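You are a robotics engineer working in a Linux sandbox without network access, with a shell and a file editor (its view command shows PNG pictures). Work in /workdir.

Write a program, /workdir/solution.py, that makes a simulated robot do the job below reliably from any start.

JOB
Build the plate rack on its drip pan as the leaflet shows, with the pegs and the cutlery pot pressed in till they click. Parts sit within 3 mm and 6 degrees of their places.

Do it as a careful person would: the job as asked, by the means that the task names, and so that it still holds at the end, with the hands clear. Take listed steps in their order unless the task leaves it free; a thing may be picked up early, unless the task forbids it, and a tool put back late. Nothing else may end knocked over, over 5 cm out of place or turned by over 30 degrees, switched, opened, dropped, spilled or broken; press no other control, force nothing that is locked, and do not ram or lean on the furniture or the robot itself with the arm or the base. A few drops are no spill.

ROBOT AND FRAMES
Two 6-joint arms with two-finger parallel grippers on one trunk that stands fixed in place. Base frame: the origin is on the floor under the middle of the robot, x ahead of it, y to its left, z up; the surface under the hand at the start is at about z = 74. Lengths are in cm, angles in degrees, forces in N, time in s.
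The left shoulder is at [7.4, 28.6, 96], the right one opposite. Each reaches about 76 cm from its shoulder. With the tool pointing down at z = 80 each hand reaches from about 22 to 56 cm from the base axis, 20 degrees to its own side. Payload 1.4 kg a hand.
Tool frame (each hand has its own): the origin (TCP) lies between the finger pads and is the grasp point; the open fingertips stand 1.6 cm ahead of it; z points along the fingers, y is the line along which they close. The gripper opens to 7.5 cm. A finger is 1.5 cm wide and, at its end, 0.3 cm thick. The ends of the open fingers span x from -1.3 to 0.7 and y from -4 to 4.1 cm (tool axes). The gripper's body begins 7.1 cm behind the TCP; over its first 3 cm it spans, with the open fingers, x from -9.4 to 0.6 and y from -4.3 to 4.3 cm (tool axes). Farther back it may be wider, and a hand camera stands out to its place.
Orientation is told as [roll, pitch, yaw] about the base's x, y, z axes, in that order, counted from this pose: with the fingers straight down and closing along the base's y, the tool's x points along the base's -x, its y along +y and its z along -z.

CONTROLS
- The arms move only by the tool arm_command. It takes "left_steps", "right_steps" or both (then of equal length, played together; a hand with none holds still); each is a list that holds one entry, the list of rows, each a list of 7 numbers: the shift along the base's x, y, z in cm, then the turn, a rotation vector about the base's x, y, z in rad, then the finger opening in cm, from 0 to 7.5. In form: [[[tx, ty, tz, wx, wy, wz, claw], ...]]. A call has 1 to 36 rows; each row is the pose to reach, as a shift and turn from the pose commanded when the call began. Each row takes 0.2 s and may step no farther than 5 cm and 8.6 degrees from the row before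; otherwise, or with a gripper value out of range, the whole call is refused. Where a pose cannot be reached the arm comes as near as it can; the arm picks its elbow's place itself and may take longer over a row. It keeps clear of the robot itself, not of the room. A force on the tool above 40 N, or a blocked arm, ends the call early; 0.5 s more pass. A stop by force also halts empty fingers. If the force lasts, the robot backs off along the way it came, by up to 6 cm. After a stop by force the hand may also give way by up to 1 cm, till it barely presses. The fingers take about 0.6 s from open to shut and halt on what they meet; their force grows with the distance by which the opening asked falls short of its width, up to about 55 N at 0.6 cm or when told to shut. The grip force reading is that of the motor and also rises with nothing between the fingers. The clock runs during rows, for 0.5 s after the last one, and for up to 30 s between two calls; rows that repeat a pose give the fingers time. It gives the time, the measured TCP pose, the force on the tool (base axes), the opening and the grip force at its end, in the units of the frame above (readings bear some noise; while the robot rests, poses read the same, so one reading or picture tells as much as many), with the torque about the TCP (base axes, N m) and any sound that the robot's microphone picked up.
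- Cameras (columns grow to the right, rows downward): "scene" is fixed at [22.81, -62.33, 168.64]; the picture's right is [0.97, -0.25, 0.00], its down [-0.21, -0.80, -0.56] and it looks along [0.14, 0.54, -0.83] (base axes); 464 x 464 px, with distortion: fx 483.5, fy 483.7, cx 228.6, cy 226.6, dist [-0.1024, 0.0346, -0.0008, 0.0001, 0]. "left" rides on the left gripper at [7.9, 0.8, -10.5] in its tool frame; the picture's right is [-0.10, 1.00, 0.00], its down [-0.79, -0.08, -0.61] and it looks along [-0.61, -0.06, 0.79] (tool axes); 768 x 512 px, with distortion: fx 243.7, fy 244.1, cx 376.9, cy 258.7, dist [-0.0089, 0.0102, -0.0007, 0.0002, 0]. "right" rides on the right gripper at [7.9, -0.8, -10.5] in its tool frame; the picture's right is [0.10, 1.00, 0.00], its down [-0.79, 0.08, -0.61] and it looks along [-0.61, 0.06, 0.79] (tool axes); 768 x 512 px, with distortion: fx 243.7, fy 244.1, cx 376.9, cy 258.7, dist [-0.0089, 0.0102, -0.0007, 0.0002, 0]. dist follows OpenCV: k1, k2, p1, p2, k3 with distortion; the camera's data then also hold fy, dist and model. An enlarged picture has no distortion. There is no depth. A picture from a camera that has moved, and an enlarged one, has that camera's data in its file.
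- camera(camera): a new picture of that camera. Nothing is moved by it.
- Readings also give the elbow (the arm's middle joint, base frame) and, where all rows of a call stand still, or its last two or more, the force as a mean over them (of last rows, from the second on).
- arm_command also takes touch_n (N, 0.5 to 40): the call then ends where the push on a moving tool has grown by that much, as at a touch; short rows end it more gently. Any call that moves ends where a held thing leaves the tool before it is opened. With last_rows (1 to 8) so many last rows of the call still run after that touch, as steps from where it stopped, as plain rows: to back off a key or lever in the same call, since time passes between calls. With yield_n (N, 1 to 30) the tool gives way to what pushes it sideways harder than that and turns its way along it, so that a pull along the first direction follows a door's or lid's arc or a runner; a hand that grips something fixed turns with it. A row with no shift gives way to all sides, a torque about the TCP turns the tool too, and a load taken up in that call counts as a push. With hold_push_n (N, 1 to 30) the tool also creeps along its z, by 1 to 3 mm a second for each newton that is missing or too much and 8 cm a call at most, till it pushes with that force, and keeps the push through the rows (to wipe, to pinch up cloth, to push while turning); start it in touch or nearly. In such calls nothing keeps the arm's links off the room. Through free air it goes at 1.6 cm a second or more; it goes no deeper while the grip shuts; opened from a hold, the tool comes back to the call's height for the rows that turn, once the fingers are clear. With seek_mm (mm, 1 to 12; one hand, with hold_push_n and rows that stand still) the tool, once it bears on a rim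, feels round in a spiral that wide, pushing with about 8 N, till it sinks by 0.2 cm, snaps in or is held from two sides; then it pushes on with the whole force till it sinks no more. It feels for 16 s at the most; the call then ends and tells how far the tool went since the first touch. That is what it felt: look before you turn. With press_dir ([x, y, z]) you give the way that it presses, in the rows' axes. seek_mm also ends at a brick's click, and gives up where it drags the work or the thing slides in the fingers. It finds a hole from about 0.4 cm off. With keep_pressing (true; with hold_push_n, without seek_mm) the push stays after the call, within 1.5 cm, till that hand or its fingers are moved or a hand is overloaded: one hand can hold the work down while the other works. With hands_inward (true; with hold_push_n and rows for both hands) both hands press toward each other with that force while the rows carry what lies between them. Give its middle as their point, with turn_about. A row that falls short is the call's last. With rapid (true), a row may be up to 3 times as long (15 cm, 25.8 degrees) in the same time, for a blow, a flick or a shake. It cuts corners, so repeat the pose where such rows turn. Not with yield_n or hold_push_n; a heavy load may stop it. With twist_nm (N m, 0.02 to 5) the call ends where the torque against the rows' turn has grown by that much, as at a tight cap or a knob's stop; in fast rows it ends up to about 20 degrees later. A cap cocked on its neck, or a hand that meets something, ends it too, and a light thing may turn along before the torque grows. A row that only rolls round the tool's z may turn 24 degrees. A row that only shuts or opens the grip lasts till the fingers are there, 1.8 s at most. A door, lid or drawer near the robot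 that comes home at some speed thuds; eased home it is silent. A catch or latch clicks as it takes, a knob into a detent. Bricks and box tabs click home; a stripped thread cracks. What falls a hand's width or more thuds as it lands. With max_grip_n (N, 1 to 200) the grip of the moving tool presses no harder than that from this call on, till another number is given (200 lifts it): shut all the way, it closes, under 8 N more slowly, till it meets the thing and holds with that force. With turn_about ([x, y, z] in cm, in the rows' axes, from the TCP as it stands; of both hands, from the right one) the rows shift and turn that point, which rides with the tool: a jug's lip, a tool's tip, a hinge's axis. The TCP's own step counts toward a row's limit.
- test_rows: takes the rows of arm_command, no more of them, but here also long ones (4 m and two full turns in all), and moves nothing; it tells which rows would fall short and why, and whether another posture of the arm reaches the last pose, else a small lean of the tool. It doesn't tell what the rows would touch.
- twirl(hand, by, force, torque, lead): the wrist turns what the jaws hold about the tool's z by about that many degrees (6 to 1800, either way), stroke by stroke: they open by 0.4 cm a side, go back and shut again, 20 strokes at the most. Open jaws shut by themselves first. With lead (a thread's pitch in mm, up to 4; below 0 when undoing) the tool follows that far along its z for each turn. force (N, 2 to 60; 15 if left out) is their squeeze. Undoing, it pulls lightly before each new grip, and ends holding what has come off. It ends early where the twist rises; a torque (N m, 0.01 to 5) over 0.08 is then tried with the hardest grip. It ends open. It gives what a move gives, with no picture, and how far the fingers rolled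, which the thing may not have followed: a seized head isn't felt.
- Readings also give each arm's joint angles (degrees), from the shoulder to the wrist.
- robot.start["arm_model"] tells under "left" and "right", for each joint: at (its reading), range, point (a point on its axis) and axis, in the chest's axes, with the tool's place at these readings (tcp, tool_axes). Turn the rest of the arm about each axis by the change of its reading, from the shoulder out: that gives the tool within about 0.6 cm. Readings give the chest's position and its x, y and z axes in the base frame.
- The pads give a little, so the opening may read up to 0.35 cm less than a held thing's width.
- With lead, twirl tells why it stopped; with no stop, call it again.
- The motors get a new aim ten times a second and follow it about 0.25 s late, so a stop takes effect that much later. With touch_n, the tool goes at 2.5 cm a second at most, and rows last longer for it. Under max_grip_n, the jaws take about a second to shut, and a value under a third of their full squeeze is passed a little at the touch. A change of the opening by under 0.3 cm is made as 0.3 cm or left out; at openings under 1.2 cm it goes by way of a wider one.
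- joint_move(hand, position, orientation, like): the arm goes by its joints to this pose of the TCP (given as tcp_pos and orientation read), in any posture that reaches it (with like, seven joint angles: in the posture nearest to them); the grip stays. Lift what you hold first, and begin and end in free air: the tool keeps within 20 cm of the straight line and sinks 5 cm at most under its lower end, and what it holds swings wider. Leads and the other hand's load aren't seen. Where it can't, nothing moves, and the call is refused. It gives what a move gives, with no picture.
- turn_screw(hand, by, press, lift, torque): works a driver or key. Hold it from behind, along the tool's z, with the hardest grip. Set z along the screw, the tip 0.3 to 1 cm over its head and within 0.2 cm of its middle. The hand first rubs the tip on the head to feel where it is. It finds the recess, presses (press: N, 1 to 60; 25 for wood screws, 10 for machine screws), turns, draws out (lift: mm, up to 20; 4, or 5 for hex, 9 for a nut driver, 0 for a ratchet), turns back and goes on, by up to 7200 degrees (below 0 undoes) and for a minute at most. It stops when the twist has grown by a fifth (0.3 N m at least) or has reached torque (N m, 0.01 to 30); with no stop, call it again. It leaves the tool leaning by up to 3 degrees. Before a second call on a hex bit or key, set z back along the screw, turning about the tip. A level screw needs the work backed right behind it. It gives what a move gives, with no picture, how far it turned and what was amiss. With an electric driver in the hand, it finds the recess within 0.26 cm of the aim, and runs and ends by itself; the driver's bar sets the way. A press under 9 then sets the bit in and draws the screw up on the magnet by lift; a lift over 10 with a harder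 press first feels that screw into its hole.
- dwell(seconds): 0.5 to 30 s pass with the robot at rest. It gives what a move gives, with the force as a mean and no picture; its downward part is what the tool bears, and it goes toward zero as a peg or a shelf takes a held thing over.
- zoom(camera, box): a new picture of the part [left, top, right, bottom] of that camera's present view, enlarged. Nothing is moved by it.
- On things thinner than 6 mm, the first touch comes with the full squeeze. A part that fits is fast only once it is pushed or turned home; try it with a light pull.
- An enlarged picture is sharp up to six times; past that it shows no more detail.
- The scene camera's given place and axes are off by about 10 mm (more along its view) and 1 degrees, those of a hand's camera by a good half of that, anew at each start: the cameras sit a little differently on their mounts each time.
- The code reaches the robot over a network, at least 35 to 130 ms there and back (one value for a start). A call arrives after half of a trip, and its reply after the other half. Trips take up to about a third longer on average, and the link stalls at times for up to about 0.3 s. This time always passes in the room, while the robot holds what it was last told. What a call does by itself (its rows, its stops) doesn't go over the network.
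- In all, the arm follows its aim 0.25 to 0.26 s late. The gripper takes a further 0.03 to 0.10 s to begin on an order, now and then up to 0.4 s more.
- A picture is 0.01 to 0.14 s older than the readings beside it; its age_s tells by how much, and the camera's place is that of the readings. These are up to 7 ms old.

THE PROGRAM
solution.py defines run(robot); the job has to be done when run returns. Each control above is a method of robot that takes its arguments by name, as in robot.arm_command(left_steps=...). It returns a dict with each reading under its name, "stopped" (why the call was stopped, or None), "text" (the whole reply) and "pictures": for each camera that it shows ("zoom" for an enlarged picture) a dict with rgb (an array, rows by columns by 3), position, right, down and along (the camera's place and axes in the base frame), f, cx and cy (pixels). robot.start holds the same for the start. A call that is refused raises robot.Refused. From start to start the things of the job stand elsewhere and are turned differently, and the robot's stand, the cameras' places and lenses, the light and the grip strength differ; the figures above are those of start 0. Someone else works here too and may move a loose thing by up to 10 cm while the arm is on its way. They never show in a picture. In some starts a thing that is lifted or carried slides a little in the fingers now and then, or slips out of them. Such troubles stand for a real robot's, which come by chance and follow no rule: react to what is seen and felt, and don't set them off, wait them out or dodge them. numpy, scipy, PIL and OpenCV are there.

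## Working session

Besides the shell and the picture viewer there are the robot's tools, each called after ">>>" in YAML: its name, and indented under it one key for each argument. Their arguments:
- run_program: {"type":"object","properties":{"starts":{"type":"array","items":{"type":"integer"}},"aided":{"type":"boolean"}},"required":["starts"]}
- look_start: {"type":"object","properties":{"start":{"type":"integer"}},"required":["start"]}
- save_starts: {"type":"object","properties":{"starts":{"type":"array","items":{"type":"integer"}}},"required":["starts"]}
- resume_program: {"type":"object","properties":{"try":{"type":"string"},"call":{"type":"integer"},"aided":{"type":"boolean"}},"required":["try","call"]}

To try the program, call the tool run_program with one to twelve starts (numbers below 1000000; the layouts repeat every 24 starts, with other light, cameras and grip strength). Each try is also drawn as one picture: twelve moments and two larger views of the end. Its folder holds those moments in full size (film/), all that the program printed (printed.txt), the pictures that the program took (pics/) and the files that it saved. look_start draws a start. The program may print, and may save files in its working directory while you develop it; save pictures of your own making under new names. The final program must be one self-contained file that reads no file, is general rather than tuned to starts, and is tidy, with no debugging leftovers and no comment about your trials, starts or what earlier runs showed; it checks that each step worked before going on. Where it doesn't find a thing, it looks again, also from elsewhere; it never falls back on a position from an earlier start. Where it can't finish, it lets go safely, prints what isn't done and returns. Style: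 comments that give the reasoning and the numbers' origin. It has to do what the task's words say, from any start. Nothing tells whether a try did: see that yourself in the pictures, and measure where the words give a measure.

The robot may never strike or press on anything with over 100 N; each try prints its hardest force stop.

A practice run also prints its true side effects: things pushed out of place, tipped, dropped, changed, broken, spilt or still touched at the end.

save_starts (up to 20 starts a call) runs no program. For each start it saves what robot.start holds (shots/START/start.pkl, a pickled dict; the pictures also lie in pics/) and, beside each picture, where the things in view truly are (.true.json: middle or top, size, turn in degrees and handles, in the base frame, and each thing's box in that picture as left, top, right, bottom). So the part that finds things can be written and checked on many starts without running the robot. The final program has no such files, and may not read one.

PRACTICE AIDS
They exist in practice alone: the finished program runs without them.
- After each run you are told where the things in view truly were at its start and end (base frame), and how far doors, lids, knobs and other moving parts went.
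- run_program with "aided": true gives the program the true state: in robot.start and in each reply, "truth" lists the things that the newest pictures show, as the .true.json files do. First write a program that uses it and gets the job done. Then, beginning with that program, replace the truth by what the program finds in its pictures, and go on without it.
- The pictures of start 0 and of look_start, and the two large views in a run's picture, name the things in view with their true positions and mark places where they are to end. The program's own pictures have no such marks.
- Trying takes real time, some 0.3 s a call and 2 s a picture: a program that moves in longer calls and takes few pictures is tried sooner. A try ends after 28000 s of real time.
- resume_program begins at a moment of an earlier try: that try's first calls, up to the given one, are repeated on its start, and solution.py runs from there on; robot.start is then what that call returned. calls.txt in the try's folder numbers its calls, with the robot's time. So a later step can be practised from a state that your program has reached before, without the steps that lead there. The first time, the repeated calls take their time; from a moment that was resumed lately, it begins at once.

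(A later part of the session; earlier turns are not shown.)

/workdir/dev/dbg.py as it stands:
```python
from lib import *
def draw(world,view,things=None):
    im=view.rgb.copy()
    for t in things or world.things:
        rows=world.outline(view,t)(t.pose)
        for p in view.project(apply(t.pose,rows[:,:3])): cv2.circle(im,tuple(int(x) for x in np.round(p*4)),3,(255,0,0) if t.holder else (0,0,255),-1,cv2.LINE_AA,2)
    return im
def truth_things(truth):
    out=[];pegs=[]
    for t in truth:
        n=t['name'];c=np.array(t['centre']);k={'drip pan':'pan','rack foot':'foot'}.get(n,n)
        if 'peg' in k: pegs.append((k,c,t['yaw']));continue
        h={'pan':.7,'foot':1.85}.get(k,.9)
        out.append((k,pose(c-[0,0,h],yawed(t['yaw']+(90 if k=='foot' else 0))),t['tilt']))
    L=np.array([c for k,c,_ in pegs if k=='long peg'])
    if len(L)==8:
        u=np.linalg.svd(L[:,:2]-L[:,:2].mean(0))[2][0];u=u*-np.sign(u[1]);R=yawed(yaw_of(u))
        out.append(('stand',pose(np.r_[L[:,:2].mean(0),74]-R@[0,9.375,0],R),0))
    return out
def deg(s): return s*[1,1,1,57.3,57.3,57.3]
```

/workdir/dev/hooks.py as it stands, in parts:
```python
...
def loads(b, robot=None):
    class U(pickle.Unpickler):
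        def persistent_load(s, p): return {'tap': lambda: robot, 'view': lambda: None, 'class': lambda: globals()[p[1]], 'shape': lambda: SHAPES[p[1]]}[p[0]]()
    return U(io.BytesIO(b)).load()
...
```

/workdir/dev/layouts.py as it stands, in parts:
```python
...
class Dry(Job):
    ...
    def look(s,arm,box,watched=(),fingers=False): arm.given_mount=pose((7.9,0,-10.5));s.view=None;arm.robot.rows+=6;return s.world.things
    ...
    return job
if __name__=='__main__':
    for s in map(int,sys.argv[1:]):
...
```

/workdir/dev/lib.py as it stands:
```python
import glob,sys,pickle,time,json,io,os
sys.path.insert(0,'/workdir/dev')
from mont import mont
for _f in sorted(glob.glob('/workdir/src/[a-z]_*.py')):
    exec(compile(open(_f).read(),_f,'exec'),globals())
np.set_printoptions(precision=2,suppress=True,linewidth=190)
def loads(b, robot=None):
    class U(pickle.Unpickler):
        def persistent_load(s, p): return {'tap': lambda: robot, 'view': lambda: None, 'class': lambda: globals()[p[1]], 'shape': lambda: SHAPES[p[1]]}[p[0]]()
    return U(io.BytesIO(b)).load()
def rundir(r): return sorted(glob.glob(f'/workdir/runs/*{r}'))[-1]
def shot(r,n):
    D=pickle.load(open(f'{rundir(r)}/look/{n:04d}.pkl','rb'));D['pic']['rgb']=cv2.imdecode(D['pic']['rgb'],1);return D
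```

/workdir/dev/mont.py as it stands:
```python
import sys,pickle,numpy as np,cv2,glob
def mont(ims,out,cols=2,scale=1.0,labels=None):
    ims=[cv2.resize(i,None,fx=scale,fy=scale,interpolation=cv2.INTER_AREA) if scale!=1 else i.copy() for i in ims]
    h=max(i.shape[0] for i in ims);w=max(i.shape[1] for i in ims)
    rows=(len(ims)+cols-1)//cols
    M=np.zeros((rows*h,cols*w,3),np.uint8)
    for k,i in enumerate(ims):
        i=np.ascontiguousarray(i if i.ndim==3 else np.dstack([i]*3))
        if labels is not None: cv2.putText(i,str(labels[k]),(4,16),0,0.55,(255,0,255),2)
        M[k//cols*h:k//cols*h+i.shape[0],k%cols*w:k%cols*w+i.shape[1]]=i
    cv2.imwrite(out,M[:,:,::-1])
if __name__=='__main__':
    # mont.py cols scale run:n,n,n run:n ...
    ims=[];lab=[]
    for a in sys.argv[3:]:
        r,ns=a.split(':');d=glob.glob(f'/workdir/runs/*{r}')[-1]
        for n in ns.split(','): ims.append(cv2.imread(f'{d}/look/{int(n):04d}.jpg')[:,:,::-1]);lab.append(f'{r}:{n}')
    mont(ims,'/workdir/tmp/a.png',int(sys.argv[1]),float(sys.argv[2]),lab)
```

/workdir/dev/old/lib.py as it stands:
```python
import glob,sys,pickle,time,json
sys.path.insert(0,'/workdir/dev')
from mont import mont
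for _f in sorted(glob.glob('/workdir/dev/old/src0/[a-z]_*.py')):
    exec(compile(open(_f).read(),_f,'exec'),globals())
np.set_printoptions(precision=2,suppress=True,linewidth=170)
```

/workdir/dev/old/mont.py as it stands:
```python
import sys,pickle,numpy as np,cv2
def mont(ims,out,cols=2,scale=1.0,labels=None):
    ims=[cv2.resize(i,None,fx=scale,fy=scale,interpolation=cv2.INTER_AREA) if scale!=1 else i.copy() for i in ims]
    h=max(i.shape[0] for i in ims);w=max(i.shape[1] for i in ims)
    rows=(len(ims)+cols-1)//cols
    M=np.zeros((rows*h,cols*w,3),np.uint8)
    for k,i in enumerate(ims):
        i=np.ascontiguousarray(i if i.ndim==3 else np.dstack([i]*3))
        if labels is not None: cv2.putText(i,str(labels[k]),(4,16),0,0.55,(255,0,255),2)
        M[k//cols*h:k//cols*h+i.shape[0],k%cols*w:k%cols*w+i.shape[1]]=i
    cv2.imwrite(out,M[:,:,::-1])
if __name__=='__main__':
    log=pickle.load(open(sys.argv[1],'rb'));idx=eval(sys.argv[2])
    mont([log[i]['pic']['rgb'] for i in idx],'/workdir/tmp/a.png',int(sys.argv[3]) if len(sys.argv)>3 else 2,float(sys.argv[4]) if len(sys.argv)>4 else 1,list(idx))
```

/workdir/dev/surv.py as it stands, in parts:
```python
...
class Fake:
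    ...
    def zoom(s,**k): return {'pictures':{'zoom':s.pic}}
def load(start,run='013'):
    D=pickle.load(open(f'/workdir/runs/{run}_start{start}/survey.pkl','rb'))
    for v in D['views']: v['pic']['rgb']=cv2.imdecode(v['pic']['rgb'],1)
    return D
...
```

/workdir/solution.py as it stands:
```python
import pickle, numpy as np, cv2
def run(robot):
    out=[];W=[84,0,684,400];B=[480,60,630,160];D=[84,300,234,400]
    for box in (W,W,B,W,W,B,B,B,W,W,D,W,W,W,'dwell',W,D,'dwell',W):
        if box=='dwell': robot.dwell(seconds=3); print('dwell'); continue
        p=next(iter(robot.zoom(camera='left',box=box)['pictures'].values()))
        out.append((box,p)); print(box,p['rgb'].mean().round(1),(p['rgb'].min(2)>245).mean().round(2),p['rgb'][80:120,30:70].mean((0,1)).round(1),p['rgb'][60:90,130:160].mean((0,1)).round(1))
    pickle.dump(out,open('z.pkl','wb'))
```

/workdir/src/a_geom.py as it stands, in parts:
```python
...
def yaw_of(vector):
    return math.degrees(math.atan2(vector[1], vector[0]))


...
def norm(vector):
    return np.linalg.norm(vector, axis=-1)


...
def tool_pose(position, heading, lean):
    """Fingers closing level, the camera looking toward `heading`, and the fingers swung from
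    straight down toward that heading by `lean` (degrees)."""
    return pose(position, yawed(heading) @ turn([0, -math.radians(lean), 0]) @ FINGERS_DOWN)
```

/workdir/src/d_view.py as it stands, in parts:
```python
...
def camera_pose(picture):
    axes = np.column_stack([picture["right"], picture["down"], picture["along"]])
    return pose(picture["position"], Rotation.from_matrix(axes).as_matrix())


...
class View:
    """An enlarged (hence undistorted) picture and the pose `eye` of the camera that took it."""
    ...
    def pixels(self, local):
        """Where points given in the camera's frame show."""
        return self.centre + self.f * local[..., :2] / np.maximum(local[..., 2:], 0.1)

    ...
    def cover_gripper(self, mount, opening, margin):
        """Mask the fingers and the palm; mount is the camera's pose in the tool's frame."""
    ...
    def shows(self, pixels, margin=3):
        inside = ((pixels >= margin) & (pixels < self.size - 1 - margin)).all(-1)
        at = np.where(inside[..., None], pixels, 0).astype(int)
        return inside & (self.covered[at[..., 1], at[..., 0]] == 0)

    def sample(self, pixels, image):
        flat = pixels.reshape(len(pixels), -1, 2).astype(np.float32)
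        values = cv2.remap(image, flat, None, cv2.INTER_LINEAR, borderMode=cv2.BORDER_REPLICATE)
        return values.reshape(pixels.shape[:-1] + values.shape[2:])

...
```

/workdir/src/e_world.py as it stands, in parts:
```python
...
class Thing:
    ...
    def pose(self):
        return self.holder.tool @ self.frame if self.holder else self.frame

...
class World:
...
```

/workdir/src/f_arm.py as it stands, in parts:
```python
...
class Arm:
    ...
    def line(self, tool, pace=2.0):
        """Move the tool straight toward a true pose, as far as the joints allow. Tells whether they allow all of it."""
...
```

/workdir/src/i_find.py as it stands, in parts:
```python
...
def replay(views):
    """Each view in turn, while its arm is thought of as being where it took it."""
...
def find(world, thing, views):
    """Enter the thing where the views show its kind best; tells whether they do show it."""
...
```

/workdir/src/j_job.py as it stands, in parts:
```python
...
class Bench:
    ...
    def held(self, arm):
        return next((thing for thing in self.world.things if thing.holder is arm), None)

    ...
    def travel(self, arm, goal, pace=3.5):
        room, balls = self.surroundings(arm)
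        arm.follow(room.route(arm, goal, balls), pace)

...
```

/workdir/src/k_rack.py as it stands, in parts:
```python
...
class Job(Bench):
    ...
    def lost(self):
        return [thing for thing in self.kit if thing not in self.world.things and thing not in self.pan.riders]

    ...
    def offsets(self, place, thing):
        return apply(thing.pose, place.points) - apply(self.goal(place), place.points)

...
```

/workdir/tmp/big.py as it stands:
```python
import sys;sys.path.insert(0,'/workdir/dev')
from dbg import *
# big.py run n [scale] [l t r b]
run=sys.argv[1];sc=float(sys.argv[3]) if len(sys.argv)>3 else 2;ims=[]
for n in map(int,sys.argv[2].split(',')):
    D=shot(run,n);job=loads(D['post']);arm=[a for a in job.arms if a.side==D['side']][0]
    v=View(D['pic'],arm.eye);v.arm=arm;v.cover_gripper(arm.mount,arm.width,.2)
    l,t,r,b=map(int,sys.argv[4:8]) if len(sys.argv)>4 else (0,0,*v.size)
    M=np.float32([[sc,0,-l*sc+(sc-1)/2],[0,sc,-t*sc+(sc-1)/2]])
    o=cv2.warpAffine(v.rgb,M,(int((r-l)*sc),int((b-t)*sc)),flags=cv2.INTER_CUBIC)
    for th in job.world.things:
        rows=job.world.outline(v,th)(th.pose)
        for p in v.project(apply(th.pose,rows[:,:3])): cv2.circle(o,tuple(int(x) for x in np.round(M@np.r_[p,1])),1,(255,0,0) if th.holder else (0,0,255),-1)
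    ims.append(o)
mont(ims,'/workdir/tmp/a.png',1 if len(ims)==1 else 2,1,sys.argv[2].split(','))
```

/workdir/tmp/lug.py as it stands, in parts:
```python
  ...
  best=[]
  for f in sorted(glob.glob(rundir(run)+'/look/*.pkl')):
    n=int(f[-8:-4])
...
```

View /workdir/tmp/a.png

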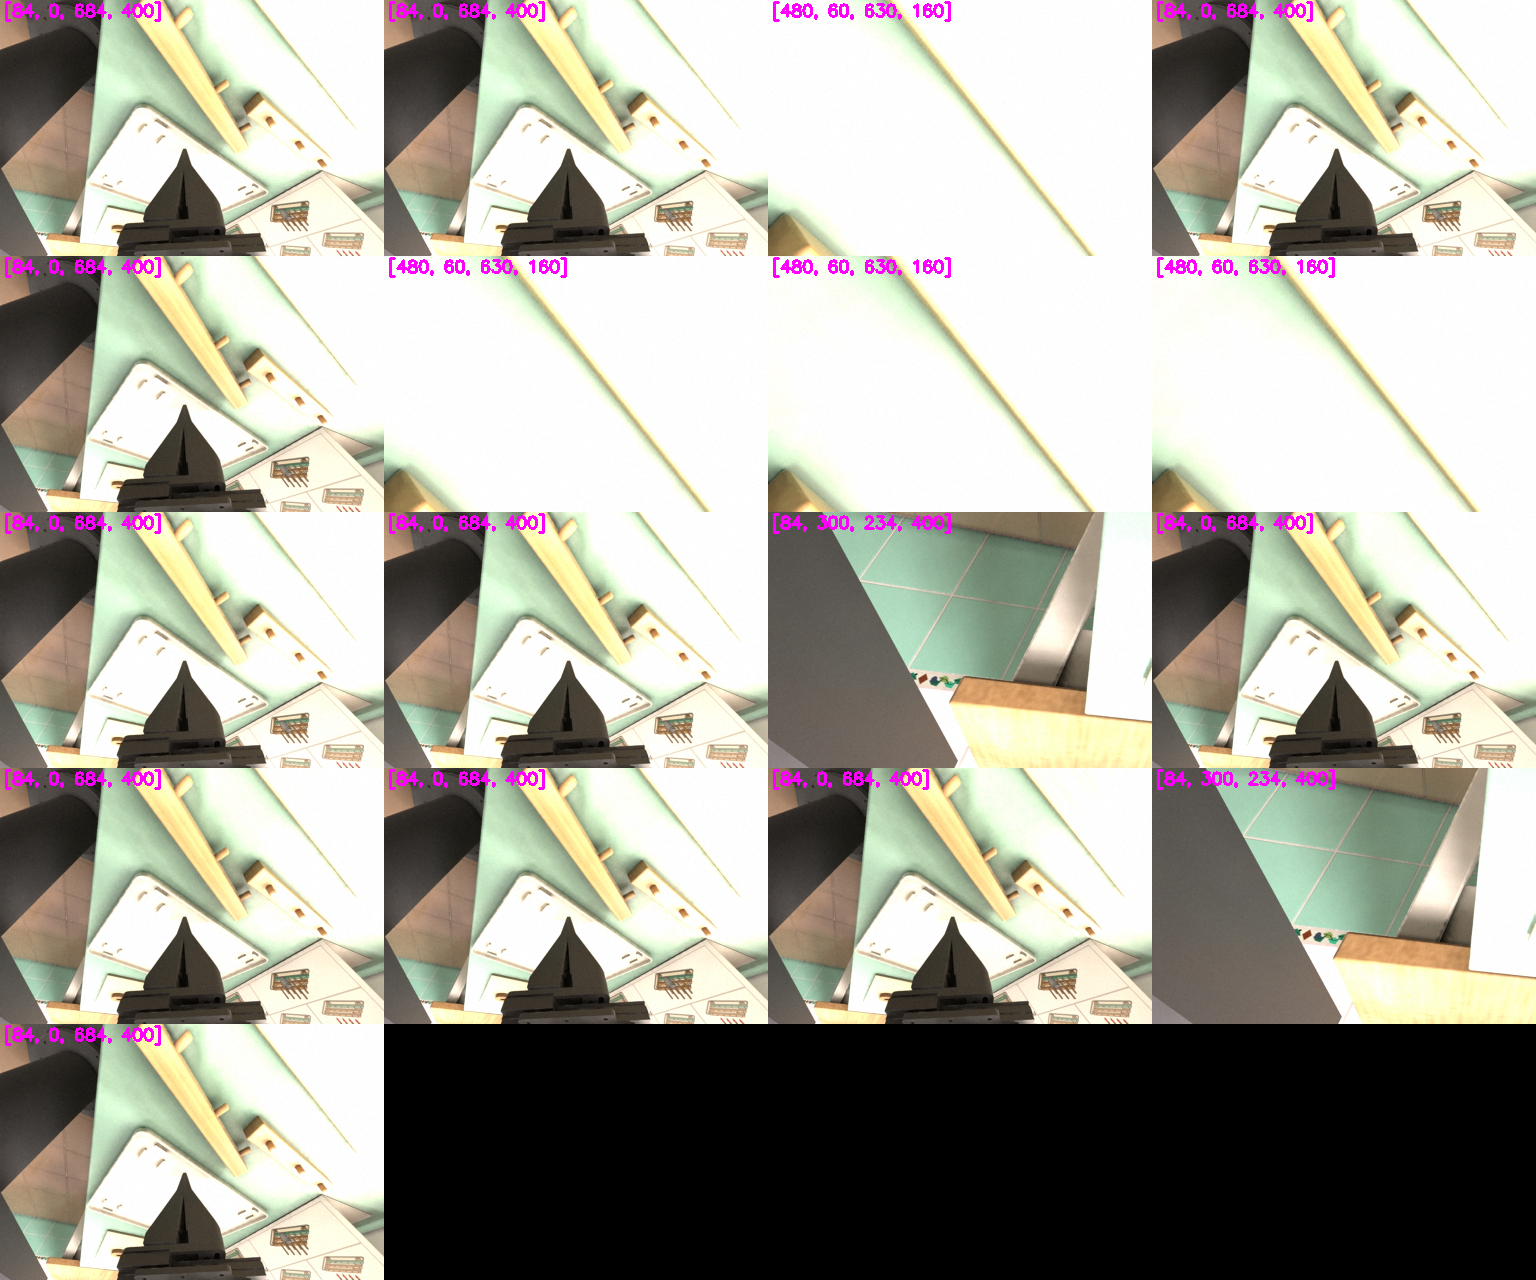

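```bash
cd /workdir && cat > tmp/e.py <<'EOF'
import sys;sys.path.insert(0,'/workdir/dev')
from lib import *
def lin(x): return (x/255.)**2.2
def ratio(a,b):
    va,vb=View(a,pose()),View(b,pose())
    y,x=np.mgrid[4:508:4,4:764:4];px=np.dstack([x,y]).astype(float)
    loc=np.dstack([(px-vb.centre)/vb.f,np.ones_like(x)])
    loc=loc@(camera_pose(a)[:3,:3].T@camera_pose(b)[:3,:3]).T
    pa=va.pixels(loc);ok=va.shows(pa);A=va.sample(pa,va.rgb).astype(float);B=vb.sample(px,vb.rgb).astype(float)
    ok&=(A.max(2)<240)&(B.max(2)<240)&(A.min(2)>40)
    return np.median(lin(B[ok])/lin(A[ok])),ok.sum()
for r in ('017_start9','018_start9'):
    Z=pickle.load(open(rundir(r)+'/z.pkl','rb'))
    for b,p in Z: print(b,np.round(ratio(Z[0][1],p),2),p.get('age_s'))
    if '017' in r: print('orig',ratio(Z[0][1],shot('016_start9',44)['pic']))
    print()
C=pickle.load(open('runs/016_start9/calls.pkl','rb'));print(C[43][2]['text'][:1500]);print(C[42][2]['text'][:1500])
EOF
python tmp/e.py
```

```text
[84, 0, 684, 400] [   1. 6827.] 0.023
[168, 0, 600, 288] [   0.9 3700. ] 0.046
[0, 0, 768, 512] [   0.97 4225.  ] 0.049
[84, 0, 684, 400] [   0.92 6828.  ] 0.019
[184, 0, 584, 267] [   0.85 3440.  ] 0.032
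[234, 0, 534, 200] [   0.93 2981.  ] 0.045
[84, 0, 384, 200] [   0.88 3804.  ] 0.044
[384, 0, 684, 200] [   1.18 2747.  ] 0.023
[84, 0, 684, 200] [   1. 6541.] 0.026
[84, 0, 684, 280] [   0.88 6695.  ] 0.049
[284, 0, 484, 400] [   1.01 6678.  ] 0.039
[300, 20, 450, 120] [   1.18 3837.  ] 0.018
[84, 0, 684, 400] [   0.86 6828.  ] 0.022
None [   1.32 3131.  ] 0.025
orig (np.float64(1.50802232005863), np.int64(4533))

[84, 0, 684, 400] [    1. 10312.] 0.035
[84, 0, 684, 400] [   1.06 9941.  ] 0.024
[480, 60, 630, 160] [   1.03 1212.  ] 0.037
[84, 0, 684, 400] [    1.03 10098.  ] 0.027
[84, 0, 684, 400] [    0.94 10307.  ] 0.04
[480, 60, 630, 160] [   1.01 1242.  ] 0.019
[480, 60, 630, 160] [   0.92 1378.  ] 0.022
[480, 60, 630, 160] [   0.91 1386.  ] 0.025
[84, 0, 684, 400] [   1.08 9854.  ] 0.039
[84, 0, 684, 400] [    1.04 10011.  ] 0.042
[84, 300, 234, 400] [    0.95 17259.  ] 0.021
[84, 0, 684, 400] [    0.92 10312.  ] 0.024
[84, 0, 684, 400] [    0.9 10316. ] 0.037
[84, 0, 684, 400] [    0.93 10315.  ] 0.05
[84, 0, 684, 400] [    0.85 10336.  ] 0.03
[84, 300, 234, 400] [    1. 17196.] 0.043
[84, 0, 684, 400] [    0.94 10306.  ] 0.047

1.28 times; it has an f, cx and cy of its own
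t: 82.7
left_tcp_pos: [37.19, 41.9, 83.26]
left_orientation: [0.6, -5.7, -7.3]
left_ft_force: [-1.2, -0.1, 0.4]
left_torque: [0.01, 0.04, 0.03]
left_grip_width: 4.09
left_gripper_force: 0.1
left_joint angles: [-18.6, 24.7, 0.0, 108.4, 41.5, 88.0, -25.8]
left_elbow: [18.38, 34.19, 119.99]
right_tcp_pos: [21.45, -53.1, 99.52]
right_orientation: [-0.3, -12.4, -54.4]
right_ft_force: [-0.1, -0.5, -0.9]
right_torque: [0.0, 0.0, 0.01]
right_grip_width: 7.51
right_gripper_force: 0.0
right_joint angles: [-56.0, -0.6, 0.0, 100.8, 67.3, 89.9, -1.6]
right_elbow: [7.0, -31.4, 122.41]
left joints allow a turn about the tool's z of: [90.0, -150.0]
chest position: [0.0, 0.01, 95.98]
chest axes: [[1.0, 0.0, 0.0], [0.0, 1.0, 0.0], [0.0, 0.0, 1.0]]
```

```bash
cd /workdir && cat src/[a-z]_*.py > solution.py && cat >> solution.py <<'EOF'
import pickle
def run(robot):
    job=Job(robot);arm=job.arms[0];out=[]
    def z(tag,n=3):
        for _ in range(n):
            p=next(iter(robot.zoom(camera='left',box=WIDE)['pictures'].values()));out.append((tag,p));print(tag,p['rgb'].mean().round(1),(p['rgb'].min(2)>245).mean().round(2))
    def c(tag):
        p=robot.camera(camera='left')['pictures']['left'];out.append((tag,p));print(tag,p['rgb'].mean().round(1),(p['rgb'].min(2)>245).mean().round(2))
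    A=tool_pose([38,42,90],0,10);B=tool_pose([22,20,97],-35,-12)
    job.travel(arm,A);z('A');c('A cam');z('A');c('A cam');c('A cam');c('A cam');z('A',2)
    job.travel(arm,B);z('B',2);c('B cam');c('B cam');z('B',2)
    job.travel(arm,A);z('A',2);c('A cam');z('A',2)
    pickle.dump(out,open('z.pkl','wb'))
EOF
```

```text
(no output)
```

>>> run_program:
  starts: [9]
  aided: true

```text
start 9: the program ran to its end; ended at 10 s after 26 calls; force stops 0; side effects: none; picture: runs/019_start9/film.png
truly, at the start (base frame, cm): drip pan middle [42.7, 13.4, 74.7], turned -12.0 degrees; rack foot middle [38.9, 42.1, 76.6], turned -95.0 degrees; rack foot middle [50.9, 33.0, 75.8], turned -96.0 degrees; plain rail middle [43.9, 52.2, 75.7], turned -5.0 degrees; plain rail middle [44.4, 57.8, 75.7], turned -5.0 degrees; green rail middle [50.6, 66.3, 75.4], turned 0.0 degrees; long peg middle [58.5, -9.0, 80.7], turned -92.0 degrees; long peg middle [58.3, -15.0, 80.7], turned -92.0 degrees; long peg middle [58.1, -21.0, 80.7], turned -92.0 degrees; long peg middle [57.8, -27.0, 80.7], turned -92.0 degrees; long peg middle [52.3, -8.8, 80.7], turned -92.0 degrees; long peg middle [52.1, -14.8, 80.7], turned -92.0 degrees; long peg middle [51.9, -20.8, 80.7], turned -92.0 degrees; long peg middle [51.6, -26.8, 80.7], turned -92.0 degrees; short peg middle [46.0, -8.6, 78.7], turned -92.0 degrees; short peg middle [45.8, -14.6, 78.7], turned -92.0 degrees
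truly, at the end (base frame, cm): drip pan middle [42.7, 13.4, 74.7], turned -12.0 degrees; rack foot middle [38.9, 42.1, 76.6], turned -95.0 degrees; rack foot middle [50.9, 33.0, 75.8], turned -96.0 degrees; plain rail middle [43.9, 52.2, 75.7], turned -5.0 degrees; plain rail middle [44.4, 57.8, 75.7], turned -5.0 degrees; green rail middle [50.6, 66.3, 75.4], turned 0.0 degrees; long peg middle [58.5, -9.0, 80.7], turned -92.0 degrees; long peg middle [58.3, -15.0, 80.7], turned -92.0 degrees; long peg middle [58.1, -21.0, 80.7], turned -92.0 degrees; long peg middle [57.8, -27.0, 80.7], turned -92.0 degrees; long peg middle [52.3, -8.8, 80.7], turned -92.0 degrees; long peg middle [52.1, -14.8, 80.7], turned -92.0 degrees; long peg middle [51.9, -20.8, 80.7], turned -92.0 degrees; long peg middle [51.6, -26.8, 80.7], turned -92.0 degrees; short peg middle [46.0, -8.6, 78.7], turned -92.0 degrees; short peg middle [45.8, -14.6, 78.7], turned -92.0 degrees
A 204.6 0.21
A 199.4 0.13
A 201.0 0.15
A cam 206.3 0.35
A 210.1 0.32
A 210.3 0.32
A 208.6 0.29
A cam 207.9 0.37
A cam 197.1 0.18
A cam 199.7 0.24
A 209.9 0.32
A 193.3 0.05
B 142.4 0.12
B 145.4 0.15
B cam 159.7 0.21
B cam 163.0 0.23
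B 148.4 0.2
B 143.3 0.13
A 204.1 0.2
A 207.4 0.27
A cam 191.4 0.1
A 205.1 0.22
A 211.7 0.36
```

```bash
cd /workdir && cat > dev/resurvey.py <<'EOF'
from dbg import *
def survey_of(run,first=0):
    """job after the survey that starts at call `first`, with its views"""
    ns=[int(f[-8:-4]) for f in sorted(glob.glob(rundir(run)+'/look/*.pkl'))];ns=[n for n in ns if n>first]
    later=[int(os.path.basename(f)[:4]) for f in sorted(glob.glob(rundir(run)+'/snap/*.pkl'))];end=min([n for n in later if n>first]+[9999])
    Ds=[shot(run,n) for n in ns if n<=end];job=loads(Ds[-1]['post']);views=[]
    for n,D in zip(ns,Ds):
        a=[a for a in loads(D['post']).arms if a.side==D['side']][0];arm=[x for x in job.arms if x.side==D['side']][0]
        v=View(D['pic'],a.eye);v.arm,v.q,v.n=arm,a.q,n;v.cover_gripper(a.mount,a.width,.2);views.append(v)
    return job,views,Ds[-1]['truth']
def trace():
    see=World.see;line=[]
    def see2(self,thing,view,astray=None,riders=()):
        ok=see(self,thing,view,astray,riders);f=thing.last_fit
        if f: line.append(f'{getattr(view,"n","")}{view.arm.side[0]}{"+" if ok else "-"}{f.support*100:.0f}/{f.marks*100:.0f}:{norm(f.step[:3]):.2f}')
        return ok
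    World.see=see2;return line
if __name__=='__main__':
    job,views,truth=survey_of(sys.argv[1],int(sys.argv[2]) if len(sys.argv)>2 else 0);line=trace();old=rating
    def rating(world,thing,vs):
        del line[:];r=old(world,thing,vs)
        if r>.25: print('    cand %.2f'%r,thing.frame[:3,3],'%.0f'%yaw_of(thing.frame[:,0]),' '.join(line))
        del line[:];return r
    import lib;lib.rating=rating
    for t in job.lost():
        ok=find(job.world,t,views);print(t.kind,ok,t.frame[:3,3],' '.join(line));del line[:]
    for k,T,_ in truth_things(truth): print('truth',k,T[:3,3],round(yaw_of(T[:,0])))
    for a in job.arms: print(a.side,'off',np.degrees(a.errors[OFFSETS]),'sag',np.degrees(a.errors[SAG]),'base',deg(a.errors[BASE]),'mount',deg(a.errors[MOUNT]))
    ims=[draw(job.world,v) for v in replay(views)];mont(ims[:int(os.environ.get('N',20))],'/workdir/tmp/a.png',4,.5,[v.n for v in views])
EOF
python dev/resurvey.py 016_start9
```

```text
    cand 0.46 [42.72 14.21 74.  ] 169 5l+43/55:1.79 11l+54/63:1.36 3l+41/48:0.28 13l+36/46:0.40
    cand 0.54 [42.67 14.01 74.  ] 167 3l+47/58:1.02 5l+49/62:0.25 11l+60/71:0.25 13l+47/58:0.45
    cand 0.31 [ 35.37 -26.63  74.  ] 90 29r+38/51:0.30 25r-13/18:0.19 33r-30/42:1.87 37r-19/24:4.64
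    cand 0.37 [ 40.82 -14.32  74.  ] 88 33r+35/45:0.34 31r-25/26:0.43 25r-29/40:1.44 29r+46/65:1.18
    cand 0.56 [42.03 12.94 74.  ] 166 15l+44/56:1.07 5l+49/62:3.20 11l+61/72:0.67 9l+55/63:0.30
    cand 0.41 [ 45.11 -14.62  74.  ] -1 23r+37/50:1.02 27r+37/52:0.70 31r-32/39:0.85 25r+36/51:0.37
pan True [42.51 13.79 74.  ] 3l+48/58:0.12 7l+52/63:0.27 13l+47/58:0.22 17l+46/56:0.27 21l+56/74:0.33 23r+63/85:3.29 25r+61/81:0.23 27r+61/79:0.41 31r+53/72:0.78 33r+65/79:0.31 35r+63/82:0.43 37r+57/72:0.37
    cand 0.57 [ 44.78 -18.24  74.02] -93 23r+59/54:0.56 27r+63/51:0.66 31r+65/55:0.70 25r+61/53:0.38
    cand 0.56 [ 44.9  -18.21  74.02] -93 33r+55/49:0.84 27r+63/51:0.80 31r+65/55:0.61 25r+61/53:0.48
    cand 0.40 [ 57.49 -18.85  74.02] 87 31r+44/46:0.80 27r+41/39:0.92 33r+38/39:0.65 37r+38/38:0.35
stand True [ 44.63 -18.31  74.04] 3l-61/55:1.28 5l-59/51:1.30 7l-42/33:1.37 9l-88/88:1.45 11l-22/10:0.07 13l-58/47:1.25 15l+63/58:1.32 17l+63/47:1.14 29r+61/48:0.08 33r+59/53:0.61 35r+65/55:0.41 37r+62/52:0.45 39r+66/57:0.32 41r+60/51:0.14
    cand 0.52 [51.48 66.5  74.27] 178 19l+60/46:0.32 17l+58/46:0.33 13l+56/53:0.18 11l+56/67:0.74
    cand 0.56 [51.45 66.46 74.31] -2 19l+62/52:0.30 17l+61/55:0.30 13l+57/59:0.17 11l+57/69:0.71
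green rail True [51.49 66.44 74.34] 15l-31/36:0.22 21l+65/51:0.34
    cand 0.56 [44.18 52.06 74.87] 174 19l+65/46:0.67 17l+66/51:0.24 13l+59/52:0.12 11l+69/63:0.28
    cand 0.56 [44.18 52.12 74.87] 174 13l+62/49:0.40 17l+66/51:0.14 19l+63/46:0.25 11l+69/63:0.29
    cand 0.52 [44.89 57.67 74.92] 173 19l+57/44:0.75 17l+59/48:0.24 21l+57/49:0.21 13l+70/53:0.19
    cand 0.44 [39.44 52.65 74.68] 173 19l+64/41:0.56 21l+47/41:0.60 15l-40/30:0.24 13l+55/41:0.36
    cand 0.53 [44.87 57.71 74.93] 174 13l+70/52:0.87 17l+60/48:0.22 19l+57/44:0.23 21l+57/49:0.21
plain rail True [44.23 52.08 74.8 ] 15l+57/39:0.22 21l+62/47:0.29
    cand 0.53 [44.91 57.66 74.9 ] 173 19l+57/44:0.72 17l+59/48:0.21 21l+57/49:0.19 13l+70/53:0.15
    cand 0.52 [44.89 57.7  74.91] 174 13l+70/52:0.83 17l+59/48:0.20 19l+57/44:0.19 21l+58/49:0.18
    cand 0.52 [44.23 57.67 75.  ] 174 19l+57/44:2.42 21l+58/49:0.37 15l+61/37:0.23 13l+70/52:0.06
plain rail True [44.86 57.69 74.93] 11l+73/63:0.24 15l+60/39:0.25
    cand 0.47 [39.15 42.08 74.23] 174 9l+60/49:0.54 17l+49/54:0.61 19l+47/36:0.47 15l+49/40:0.13
    cand 0.41 [39.51 43.01 73.4 ] 173 13l+55/57:1.55 17l-26/36:0.26 15l+45/53:0.34 21l-26/32:0.49
    cand 0.54 [50.86 32.72 74.19] 174 11l+64/56:0.61 17l+54/52:0.01 13l+49/56:0.24 19l+63/52:0.11
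    cand 0.52 [50.81 32.78 74.05] 174 9l+61/52:0.53 17l+54/51:0.14 11l+64/56:0.16 13l+41/50:0.70
    cand 0.47 [38.96 41.83 74.3 ] 174 9l+60/50:2.38 17l+49/54:0.60 15l+40/40:0.25 13l+53/42:0.40
    cand 0.48 [38.69 41.85 74.4 ] 174 9l+60/50:3.05 15l+41/39:0.48 13l+54/46:0.44 21l+52/56:0.18
foot True [50.9  32.75 74.17] 3l+60/54:0.20 5l+56/50:0.35 9l+61/52:0.20 15l+50/40:0.19 21l+55/55:0.10 25r+72/54:0.58 27r+64/52:0.39
    cand 0.45 [39.   42.14 74.39] 174 9l+60/49:0.57 17l+48/54:0.66 19l-45/33:0.48 15l+41/38:0.38
    cand 0.43 [38.83 42.77 74.31] 174 13l+52/56:0.95 17l-29/38:0.08 15l+54/60:0.29 21l-37/28:0.67
    cand 0.47 [38.93 41.85 74.34] 174 9l+59/49:2.38 17l+49/54:0.65 15l+41/40:0.27 13l+53/42:0.39
foot True [38.98 41.9  74.54] 3l+69/53:0.47 5l+76/76:0.30 11l+66/52:0.31 19l-39/24:0.39 21l+52/56:0.29 25r+70/54:0.99
    cand 0.41 [ 43.19 -30.64  77.4 ] 6 31r+44/49:1.88 37r+34/40:0.52 33r+42/46:0.36 35r+45/52:0.12
    cand 0.42 [ 43.08 -30.93  76.84] -163 31r+40/46:1.91 37r+36/40:0.05 33r+36/52:0.43 35r+44/63:0.26
    cand 0.40 [ 43.19 -30.47  77.13] 40 31r+34/46:2.49 37r+37/58:0.35 33r-33/48:0.34 35r+44/50:0.20
    cand 0.31 [ 45.14 -32.95  77.33] 81 31r+46/29:1.01 37r+44/7:0.56 33r+47/33:0.37 35r+40/21:0.27
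    cand 0.37 [ 44.84 -33.07  78.25] -80 31r+50/39:2.37 37r+54/31:0.55 33r+47/28:0.39 35r-32/22:0.80
    cand 0.27 [ 52.26 -28.41  77.16] -177 31r+34/37:3.88 37r-24/18:0.86 33r-29/29:0.46 35r+48/28:1.13
    cand 0.59 [ 43.18 -24.76  77.88] 103 31r+69/54:2.26 37r+72/84:0.15 33r+62/44:0.14 35r+38/34:0.94
    cand 0.58 [ 43.21 -24.79  77.97] 104 31r+55/52:2.01 37r+72/83:0.22 33r+63/44:0.17 35r+54/40:0.50
    cand 0.39 [ 44.14 -27.63  77.47] 145 31r+38/45:1.75 37r+38/49:0.25 33r+41/35:0.38 35r+58/58:0.12
    cand 0.34 [ 43.48 -27.2   78.32] -24 31r+35/24:2.65 37r+35/40:0.39 33r+37/42:0.52 35r+58/58:0.21
pot True [ 43.38 -24.63  77.8 ] 5l+40/30:0.64 7l+49/62:1.10 23r+70/56:0.24 25r+67/59:0.09 29r+71/56:0.10 39r+66/70:0.05 41r+70/73:0.13
truth pan [42.7 13.4 74. ] -12
truth foot [38.9  42.1  74.75] -5
truth foot [50.9  33.   73.95] -6
truth plain rail [43.9 52.2 74.8] -5
truth plain rail [44.4 57.8 74.8] -5
truth green rail [50.6 66.3 74.5] 0
truth stand [ 45.71 -17.53  74.  ] -92
left off [-0.7  -0.5   0.24 -3.41 -0.93 -2.14] sag [-0.01  0.1   0.24  0.07  0.07  0.02 -0.  ] base [-0.93  0.2   0.09  0.44 -0.08  0.  ] mount [ 0.81  0.38 -1.46 -0.02  0.02  0.42]
right off [-0.37 -0.39  0.22  1.32 -0.73  0.89] sag [ 0.09  0.18 -0.12  0.39  0.24  0.21  0.  ] base [-0.02 -0.85 -0.09  0.28 -0.86  0.  ] mount [ 0.44 -0.07 -0.94 -0.27 -0.1   0.17]
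```

```bash
cd /workdir && cat > dev/relook.py <<'EOF'
from dbg import *
class Fake:
    def __init__(s): s.pic=None
    def zoom(s,**k): return {'pictures':{'zoom':s.pic}}
def relook(run,n,verbose=True):
    D=shot(run,n);robot=Fake();robot.pic=D['pic'];job=loads(D['pre'],robot);arm=[a for a in job.arms if a.side==D['side']][0]
    place=next((p for p in job.places if not p.thing),None);load=job.held(arm)
    def off(): return job.offsets(place,load).round(2).tolist() if load and place and load.kind==place.kind else ''
    see=World.see;pic=Arm.picture
    def see2(self,thing,view,astray=None,riders=()):
        ok=see(self,thing,view,astray,riders);f=thing.last_fit
        if f and verbose: print(f'   {"RK" if riders else thing.kind:10} {"+" if ok else "-"}{f.support*100:.0f}/{f.marks*100:.0f} n{len(f.met)}',deg(f.step),'sd',deg(np.sqrt(np.diag(f.cov))),off())
        return ok
    def pic2(self,box):
        v=pic(self,box);verbose and print('   picture',off());return v
    World.see=see2;Arm.picture=pic2
    a,k=loads(D['args']);watched=[t for t in job.world.things for w in (a[1] if len(a)>1 else ()) if t.kind==w.kind and norm(t.frame-w.frame).max()<1e-6]
    verbose and print(n,'before',off());job.look(arm,a[0],watched,**k);World.see=see;Arm.picture=pic
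    return job,arm
if __name__=='__main__':
    for n in sys.argv[2].split(','): relook(sys.argv[1],int(n))
EOF
python dev/relook.py 016_start9 52,53,55,57,59,61,63; python tmp/big.py 016_start9 65 2
```

```text
52 before [[0.05, 0.12, 7.34], [-0.05, 0.14, 7.29]]
   picture [[0.13, 0.26, 7.3], [0.02, 0.28, 7.24]]
   pan        -59/70 n158 [ 0.15 -0.56 -0.09 -0.56  0.33 -0.34] sd [0.01 0.02 0.03 0.15 0.1  0.07] [[0.13, 0.26, 7.3], [0.02, 0.28, 7.24]]
   stand      +54/46 n1116 [ 0.14  0.09 -0.21  0.14  0.27  0.02] sd [0.03 0.06 0.03 0.11 0.1  0.09] [[0.06, 0.2, 7.37], [-0.03, 0.22, 7.29]]
   pot        +80/80 n25 [-0.19 -0.03  0.01  0.01  0.03 -0.06] sd [0.02 0.08 0.06 0.17 0.18 0.14] [[0.09, 0.19, 7.37], [-0.01, 0.22, 7.29]]
   foot       +59/57 n152 [ 0.    0.02  0.05 -0.04 -0.11 -0.13] sd [0.01 0.01 0.03 0.19 0.21 0.09] [[0.08, 0.21, 7.41], [0.01, 0.23, 7.32]]
53 before [[0.1, 0.24, 7.4], [0.01, 0.26, 7.32]]
   picture [[0.09, 0.25, 7.37], [0.0, 0.27, 7.29]]
   pan        +63/72 n158 [ 0.16 -0.61 -0.03 -0.74  0.16 -0.3 ] sd [0.01 0.02 0.03 0.2  0.11 0.08] [[-0.05, 0.68, 7.31], [-0.21, 0.71, 7.44]]
   stand      -42/27 n1071 [ 0.31  0.11  0.13 -0.14  0.01  0.25] sd [0.03 0.05 0.04 0.13 0.1  0.08] [[-0.05, 0.68, 7.31], [-0.21, 0.71, 7.44]]
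   pot        +49/49 n35 [ 0.16  0.03 -0.01 -0.    0.01  0.07] sd [0.03 0.08 0.07 0.2  0.18 0.14] [[-0.09, 0.68, 7.31], [-0.23, 0.71, 7.44]]
   foot       +59/55 n150 [ 0.    0.    0.02 -0.06 -0.06 -0.06] sd [0.01 0.01 0.02 0.17 0.18 0.08] [[-0.09, 0.68, 7.33], [-0.22, 0.71, 7.45]]
55 before [[0.28, -0.15, 1.05], [0.28, -0.15, 0.98]]
   picture [[0.36, 0.0, 1.03], [0.37, 0.0, 0.95]]
   pan        +52/75 n115 [ 0.07 -0.18  0.12 -0.31 -0.08 -0.06] sd [0.02 0.02 0.03 0.14 0.1  0.1 ] [[0.3, 0.16, 0.92], [0.29, 0.16, 0.91]]
   stand      -35/33 n641 [ 0.14  0.09 -0.01  0.03  0.    0.13] sd [0.02 0.05 0.03 0.1  0.1  0.08] [[0.3, 0.16, 0.92], [0.29, 0.16, 0.91]]
   foot       +59/52 n150 [ 0.01 -0.    0.01 -0.13  0.02 -0.09] sd [0.01 0.01 0.02 0.16 0.17 0.08] [[0.29, 0.16, 0.95], [0.3, 0.16, 0.9]]
57 before [[-0.04, 0.1, 0.91], [0.09, 0.07, 0.92]]
   picture [[0.02, 0.19, 0.91], [0.13, 0.17, 0.91]]
   pan        +59/78 n112 [-0.03 -0.1   0.05 -0.14 -0.03 -0.04] sd [0.02 0.02 0.02 0.11 0.09 0.08] [[0.04, 0.27, 0.87], [0.14, 0.25, 0.9]]
   stand      -34/31 n630 [ 0.01  0.03  0.02 -0.01  0.01 -0.  ] sd [0.02 0.04 0.03 0.09 0.09 0.08] [[0.04, 0.27, 0.87], [0.14, 0.25, 0.9]]
   pot        +58/58 n19 [ 0.13  0.03  0.03 -0.03 -0.01  0.13] sd [0.02 0.07 0.05 0.16 0.16 0.13] [[0.01, 0.27, 0.86], [0.14, 0.24, 0.9]]
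   foot       +58/52 n150 [ 0.01 -0.    0.02 -0.06 -0.03 -0.03] sd [0.01 0.01 0.02 0.15 0.16 0.08] [[0.01, 0.27, 0.88], [0.15, 0.24, 0.91]]
59 before [[-0.06, -0.0, 0.99], [-0.07, -0.0, 1.0]]
   picture [[0.01, 0.18, 0.96], [-0.0, 0.18, 0.95]]
   pan        +62/78 n108 [-0.01 -0.04 -0.01 -0.06  0.03 -0.13] sd [0.02 0.02 0.02 0.11 0.08 0.07] [[0.03, 0.19, 0.96], [-0.01, 0.2, 0.97]]
   stand      -33/29 n648 [ 0.04  0.04  0.02  0.   -0.01  0.01] sd [0.02 0.04 0.03 0.09 0.09 0.08] [[0.03, 0.19, 0.96], [-0.01, 0.2, 0.97]]
   pot        +42/42 n22 [ 0.16  0.03  0.11 -0.11  0.    0.18] sd [0.02 0.07 0.05 0.16 0.16 0.14] [[-0.01, 0.2, 0.94], [-0.01, 0.2, 0.98]]
   foot       +59/51 n149 [ 0.   -0.    0.01 -0.01 -0.02 -0.05] sd [0.01 0.01 0.02 0.15 0.16 0.08] [[-0.01, 0.2, 0.95], [-0.0, 0.2, 0.98]]
61 before [[-0.04, -0.04, 1.02], [-0.09, -0.03, 1.0]]
   picture [[0.05, 0.14, 0.99], [-0.01, 0.15, 0.95]]
   pan        +64/79 n108 [ 0.01 -0.05  0.01 -0.07  0.   -0.04] sd [0.02 0.01 0.02 0.11 0.08 0.07] [[0.04, 0.17, 0.97], [-0.03, 0.19, 0.95]]
   stand      -34/30 n651 [ 0.15  0.07  0.03 -0.01 -0.02  0.12] sd [0.02 0.04 0.03 0.09 0.09 0.08] [[0.04, 0.17, 0.97], [-0.03, 0.19, 0.95]]
   pot        +51/51 n20 [-0.12 -0.03 -0.04  0.03  0.   -0.05] sd [0.02 0.07 0.05 0.16 0.16 0.13] [[0.07, 0.17, 0.98], [-0.03, 0.19, 0.95]]
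   foot       +57/48 n149 [ 0.01  0.    0.01 -0.    0.01 -0.  ] sd [0.01 0.01 0.02 0.15 0.16 0.08] [[0.07, 0.17, 0.99], [-0.02, 0.2, 0.96]]
63 before [[-0.1, -0.03, 1.03], [-0.15, -0.02, 0.97]]
   picture [[-0.01, 0.13, 1.0], [-0.06, 0.14, 0.94]]
   pan        +62/77 n108 [ 0.03 -0.03  0.01 -0.03  0.02  0.04] sd [0.02 0.01 0.02 0.11 0.08 0.07] [[-0.04, 0.15, 0.99], [-0.08, 0.16, 0.94]]
   stand      -34/31 n653 [ 0.2   0.09  0.05 -0.02 -0.02  0.18] sd [0.02 0.04 0.03 0.09 0.09 0.08] [[-0.04, 0.15, 0.99], [-0.08, 0.16, 0.94]]
   pot        +42/42 n25 [ 0.03  0.01  0.04 -0.05  0.    0.1 ] sd [0.02 0.07 0.05 0.16 0.16 0.13] [[-0.04, 0.15, 0.98], [-0.08, 0.16, 0.94]]
   foot       +58/50 n149 [ 0.   -0.   -0.    0.   -0.02 -0.  ] sd [0.01 0.01 0.02 0.15 0.16 0.08] [[-0.04, 0.15, 0.98], [-0.07, 0.16, 0.94]]
```

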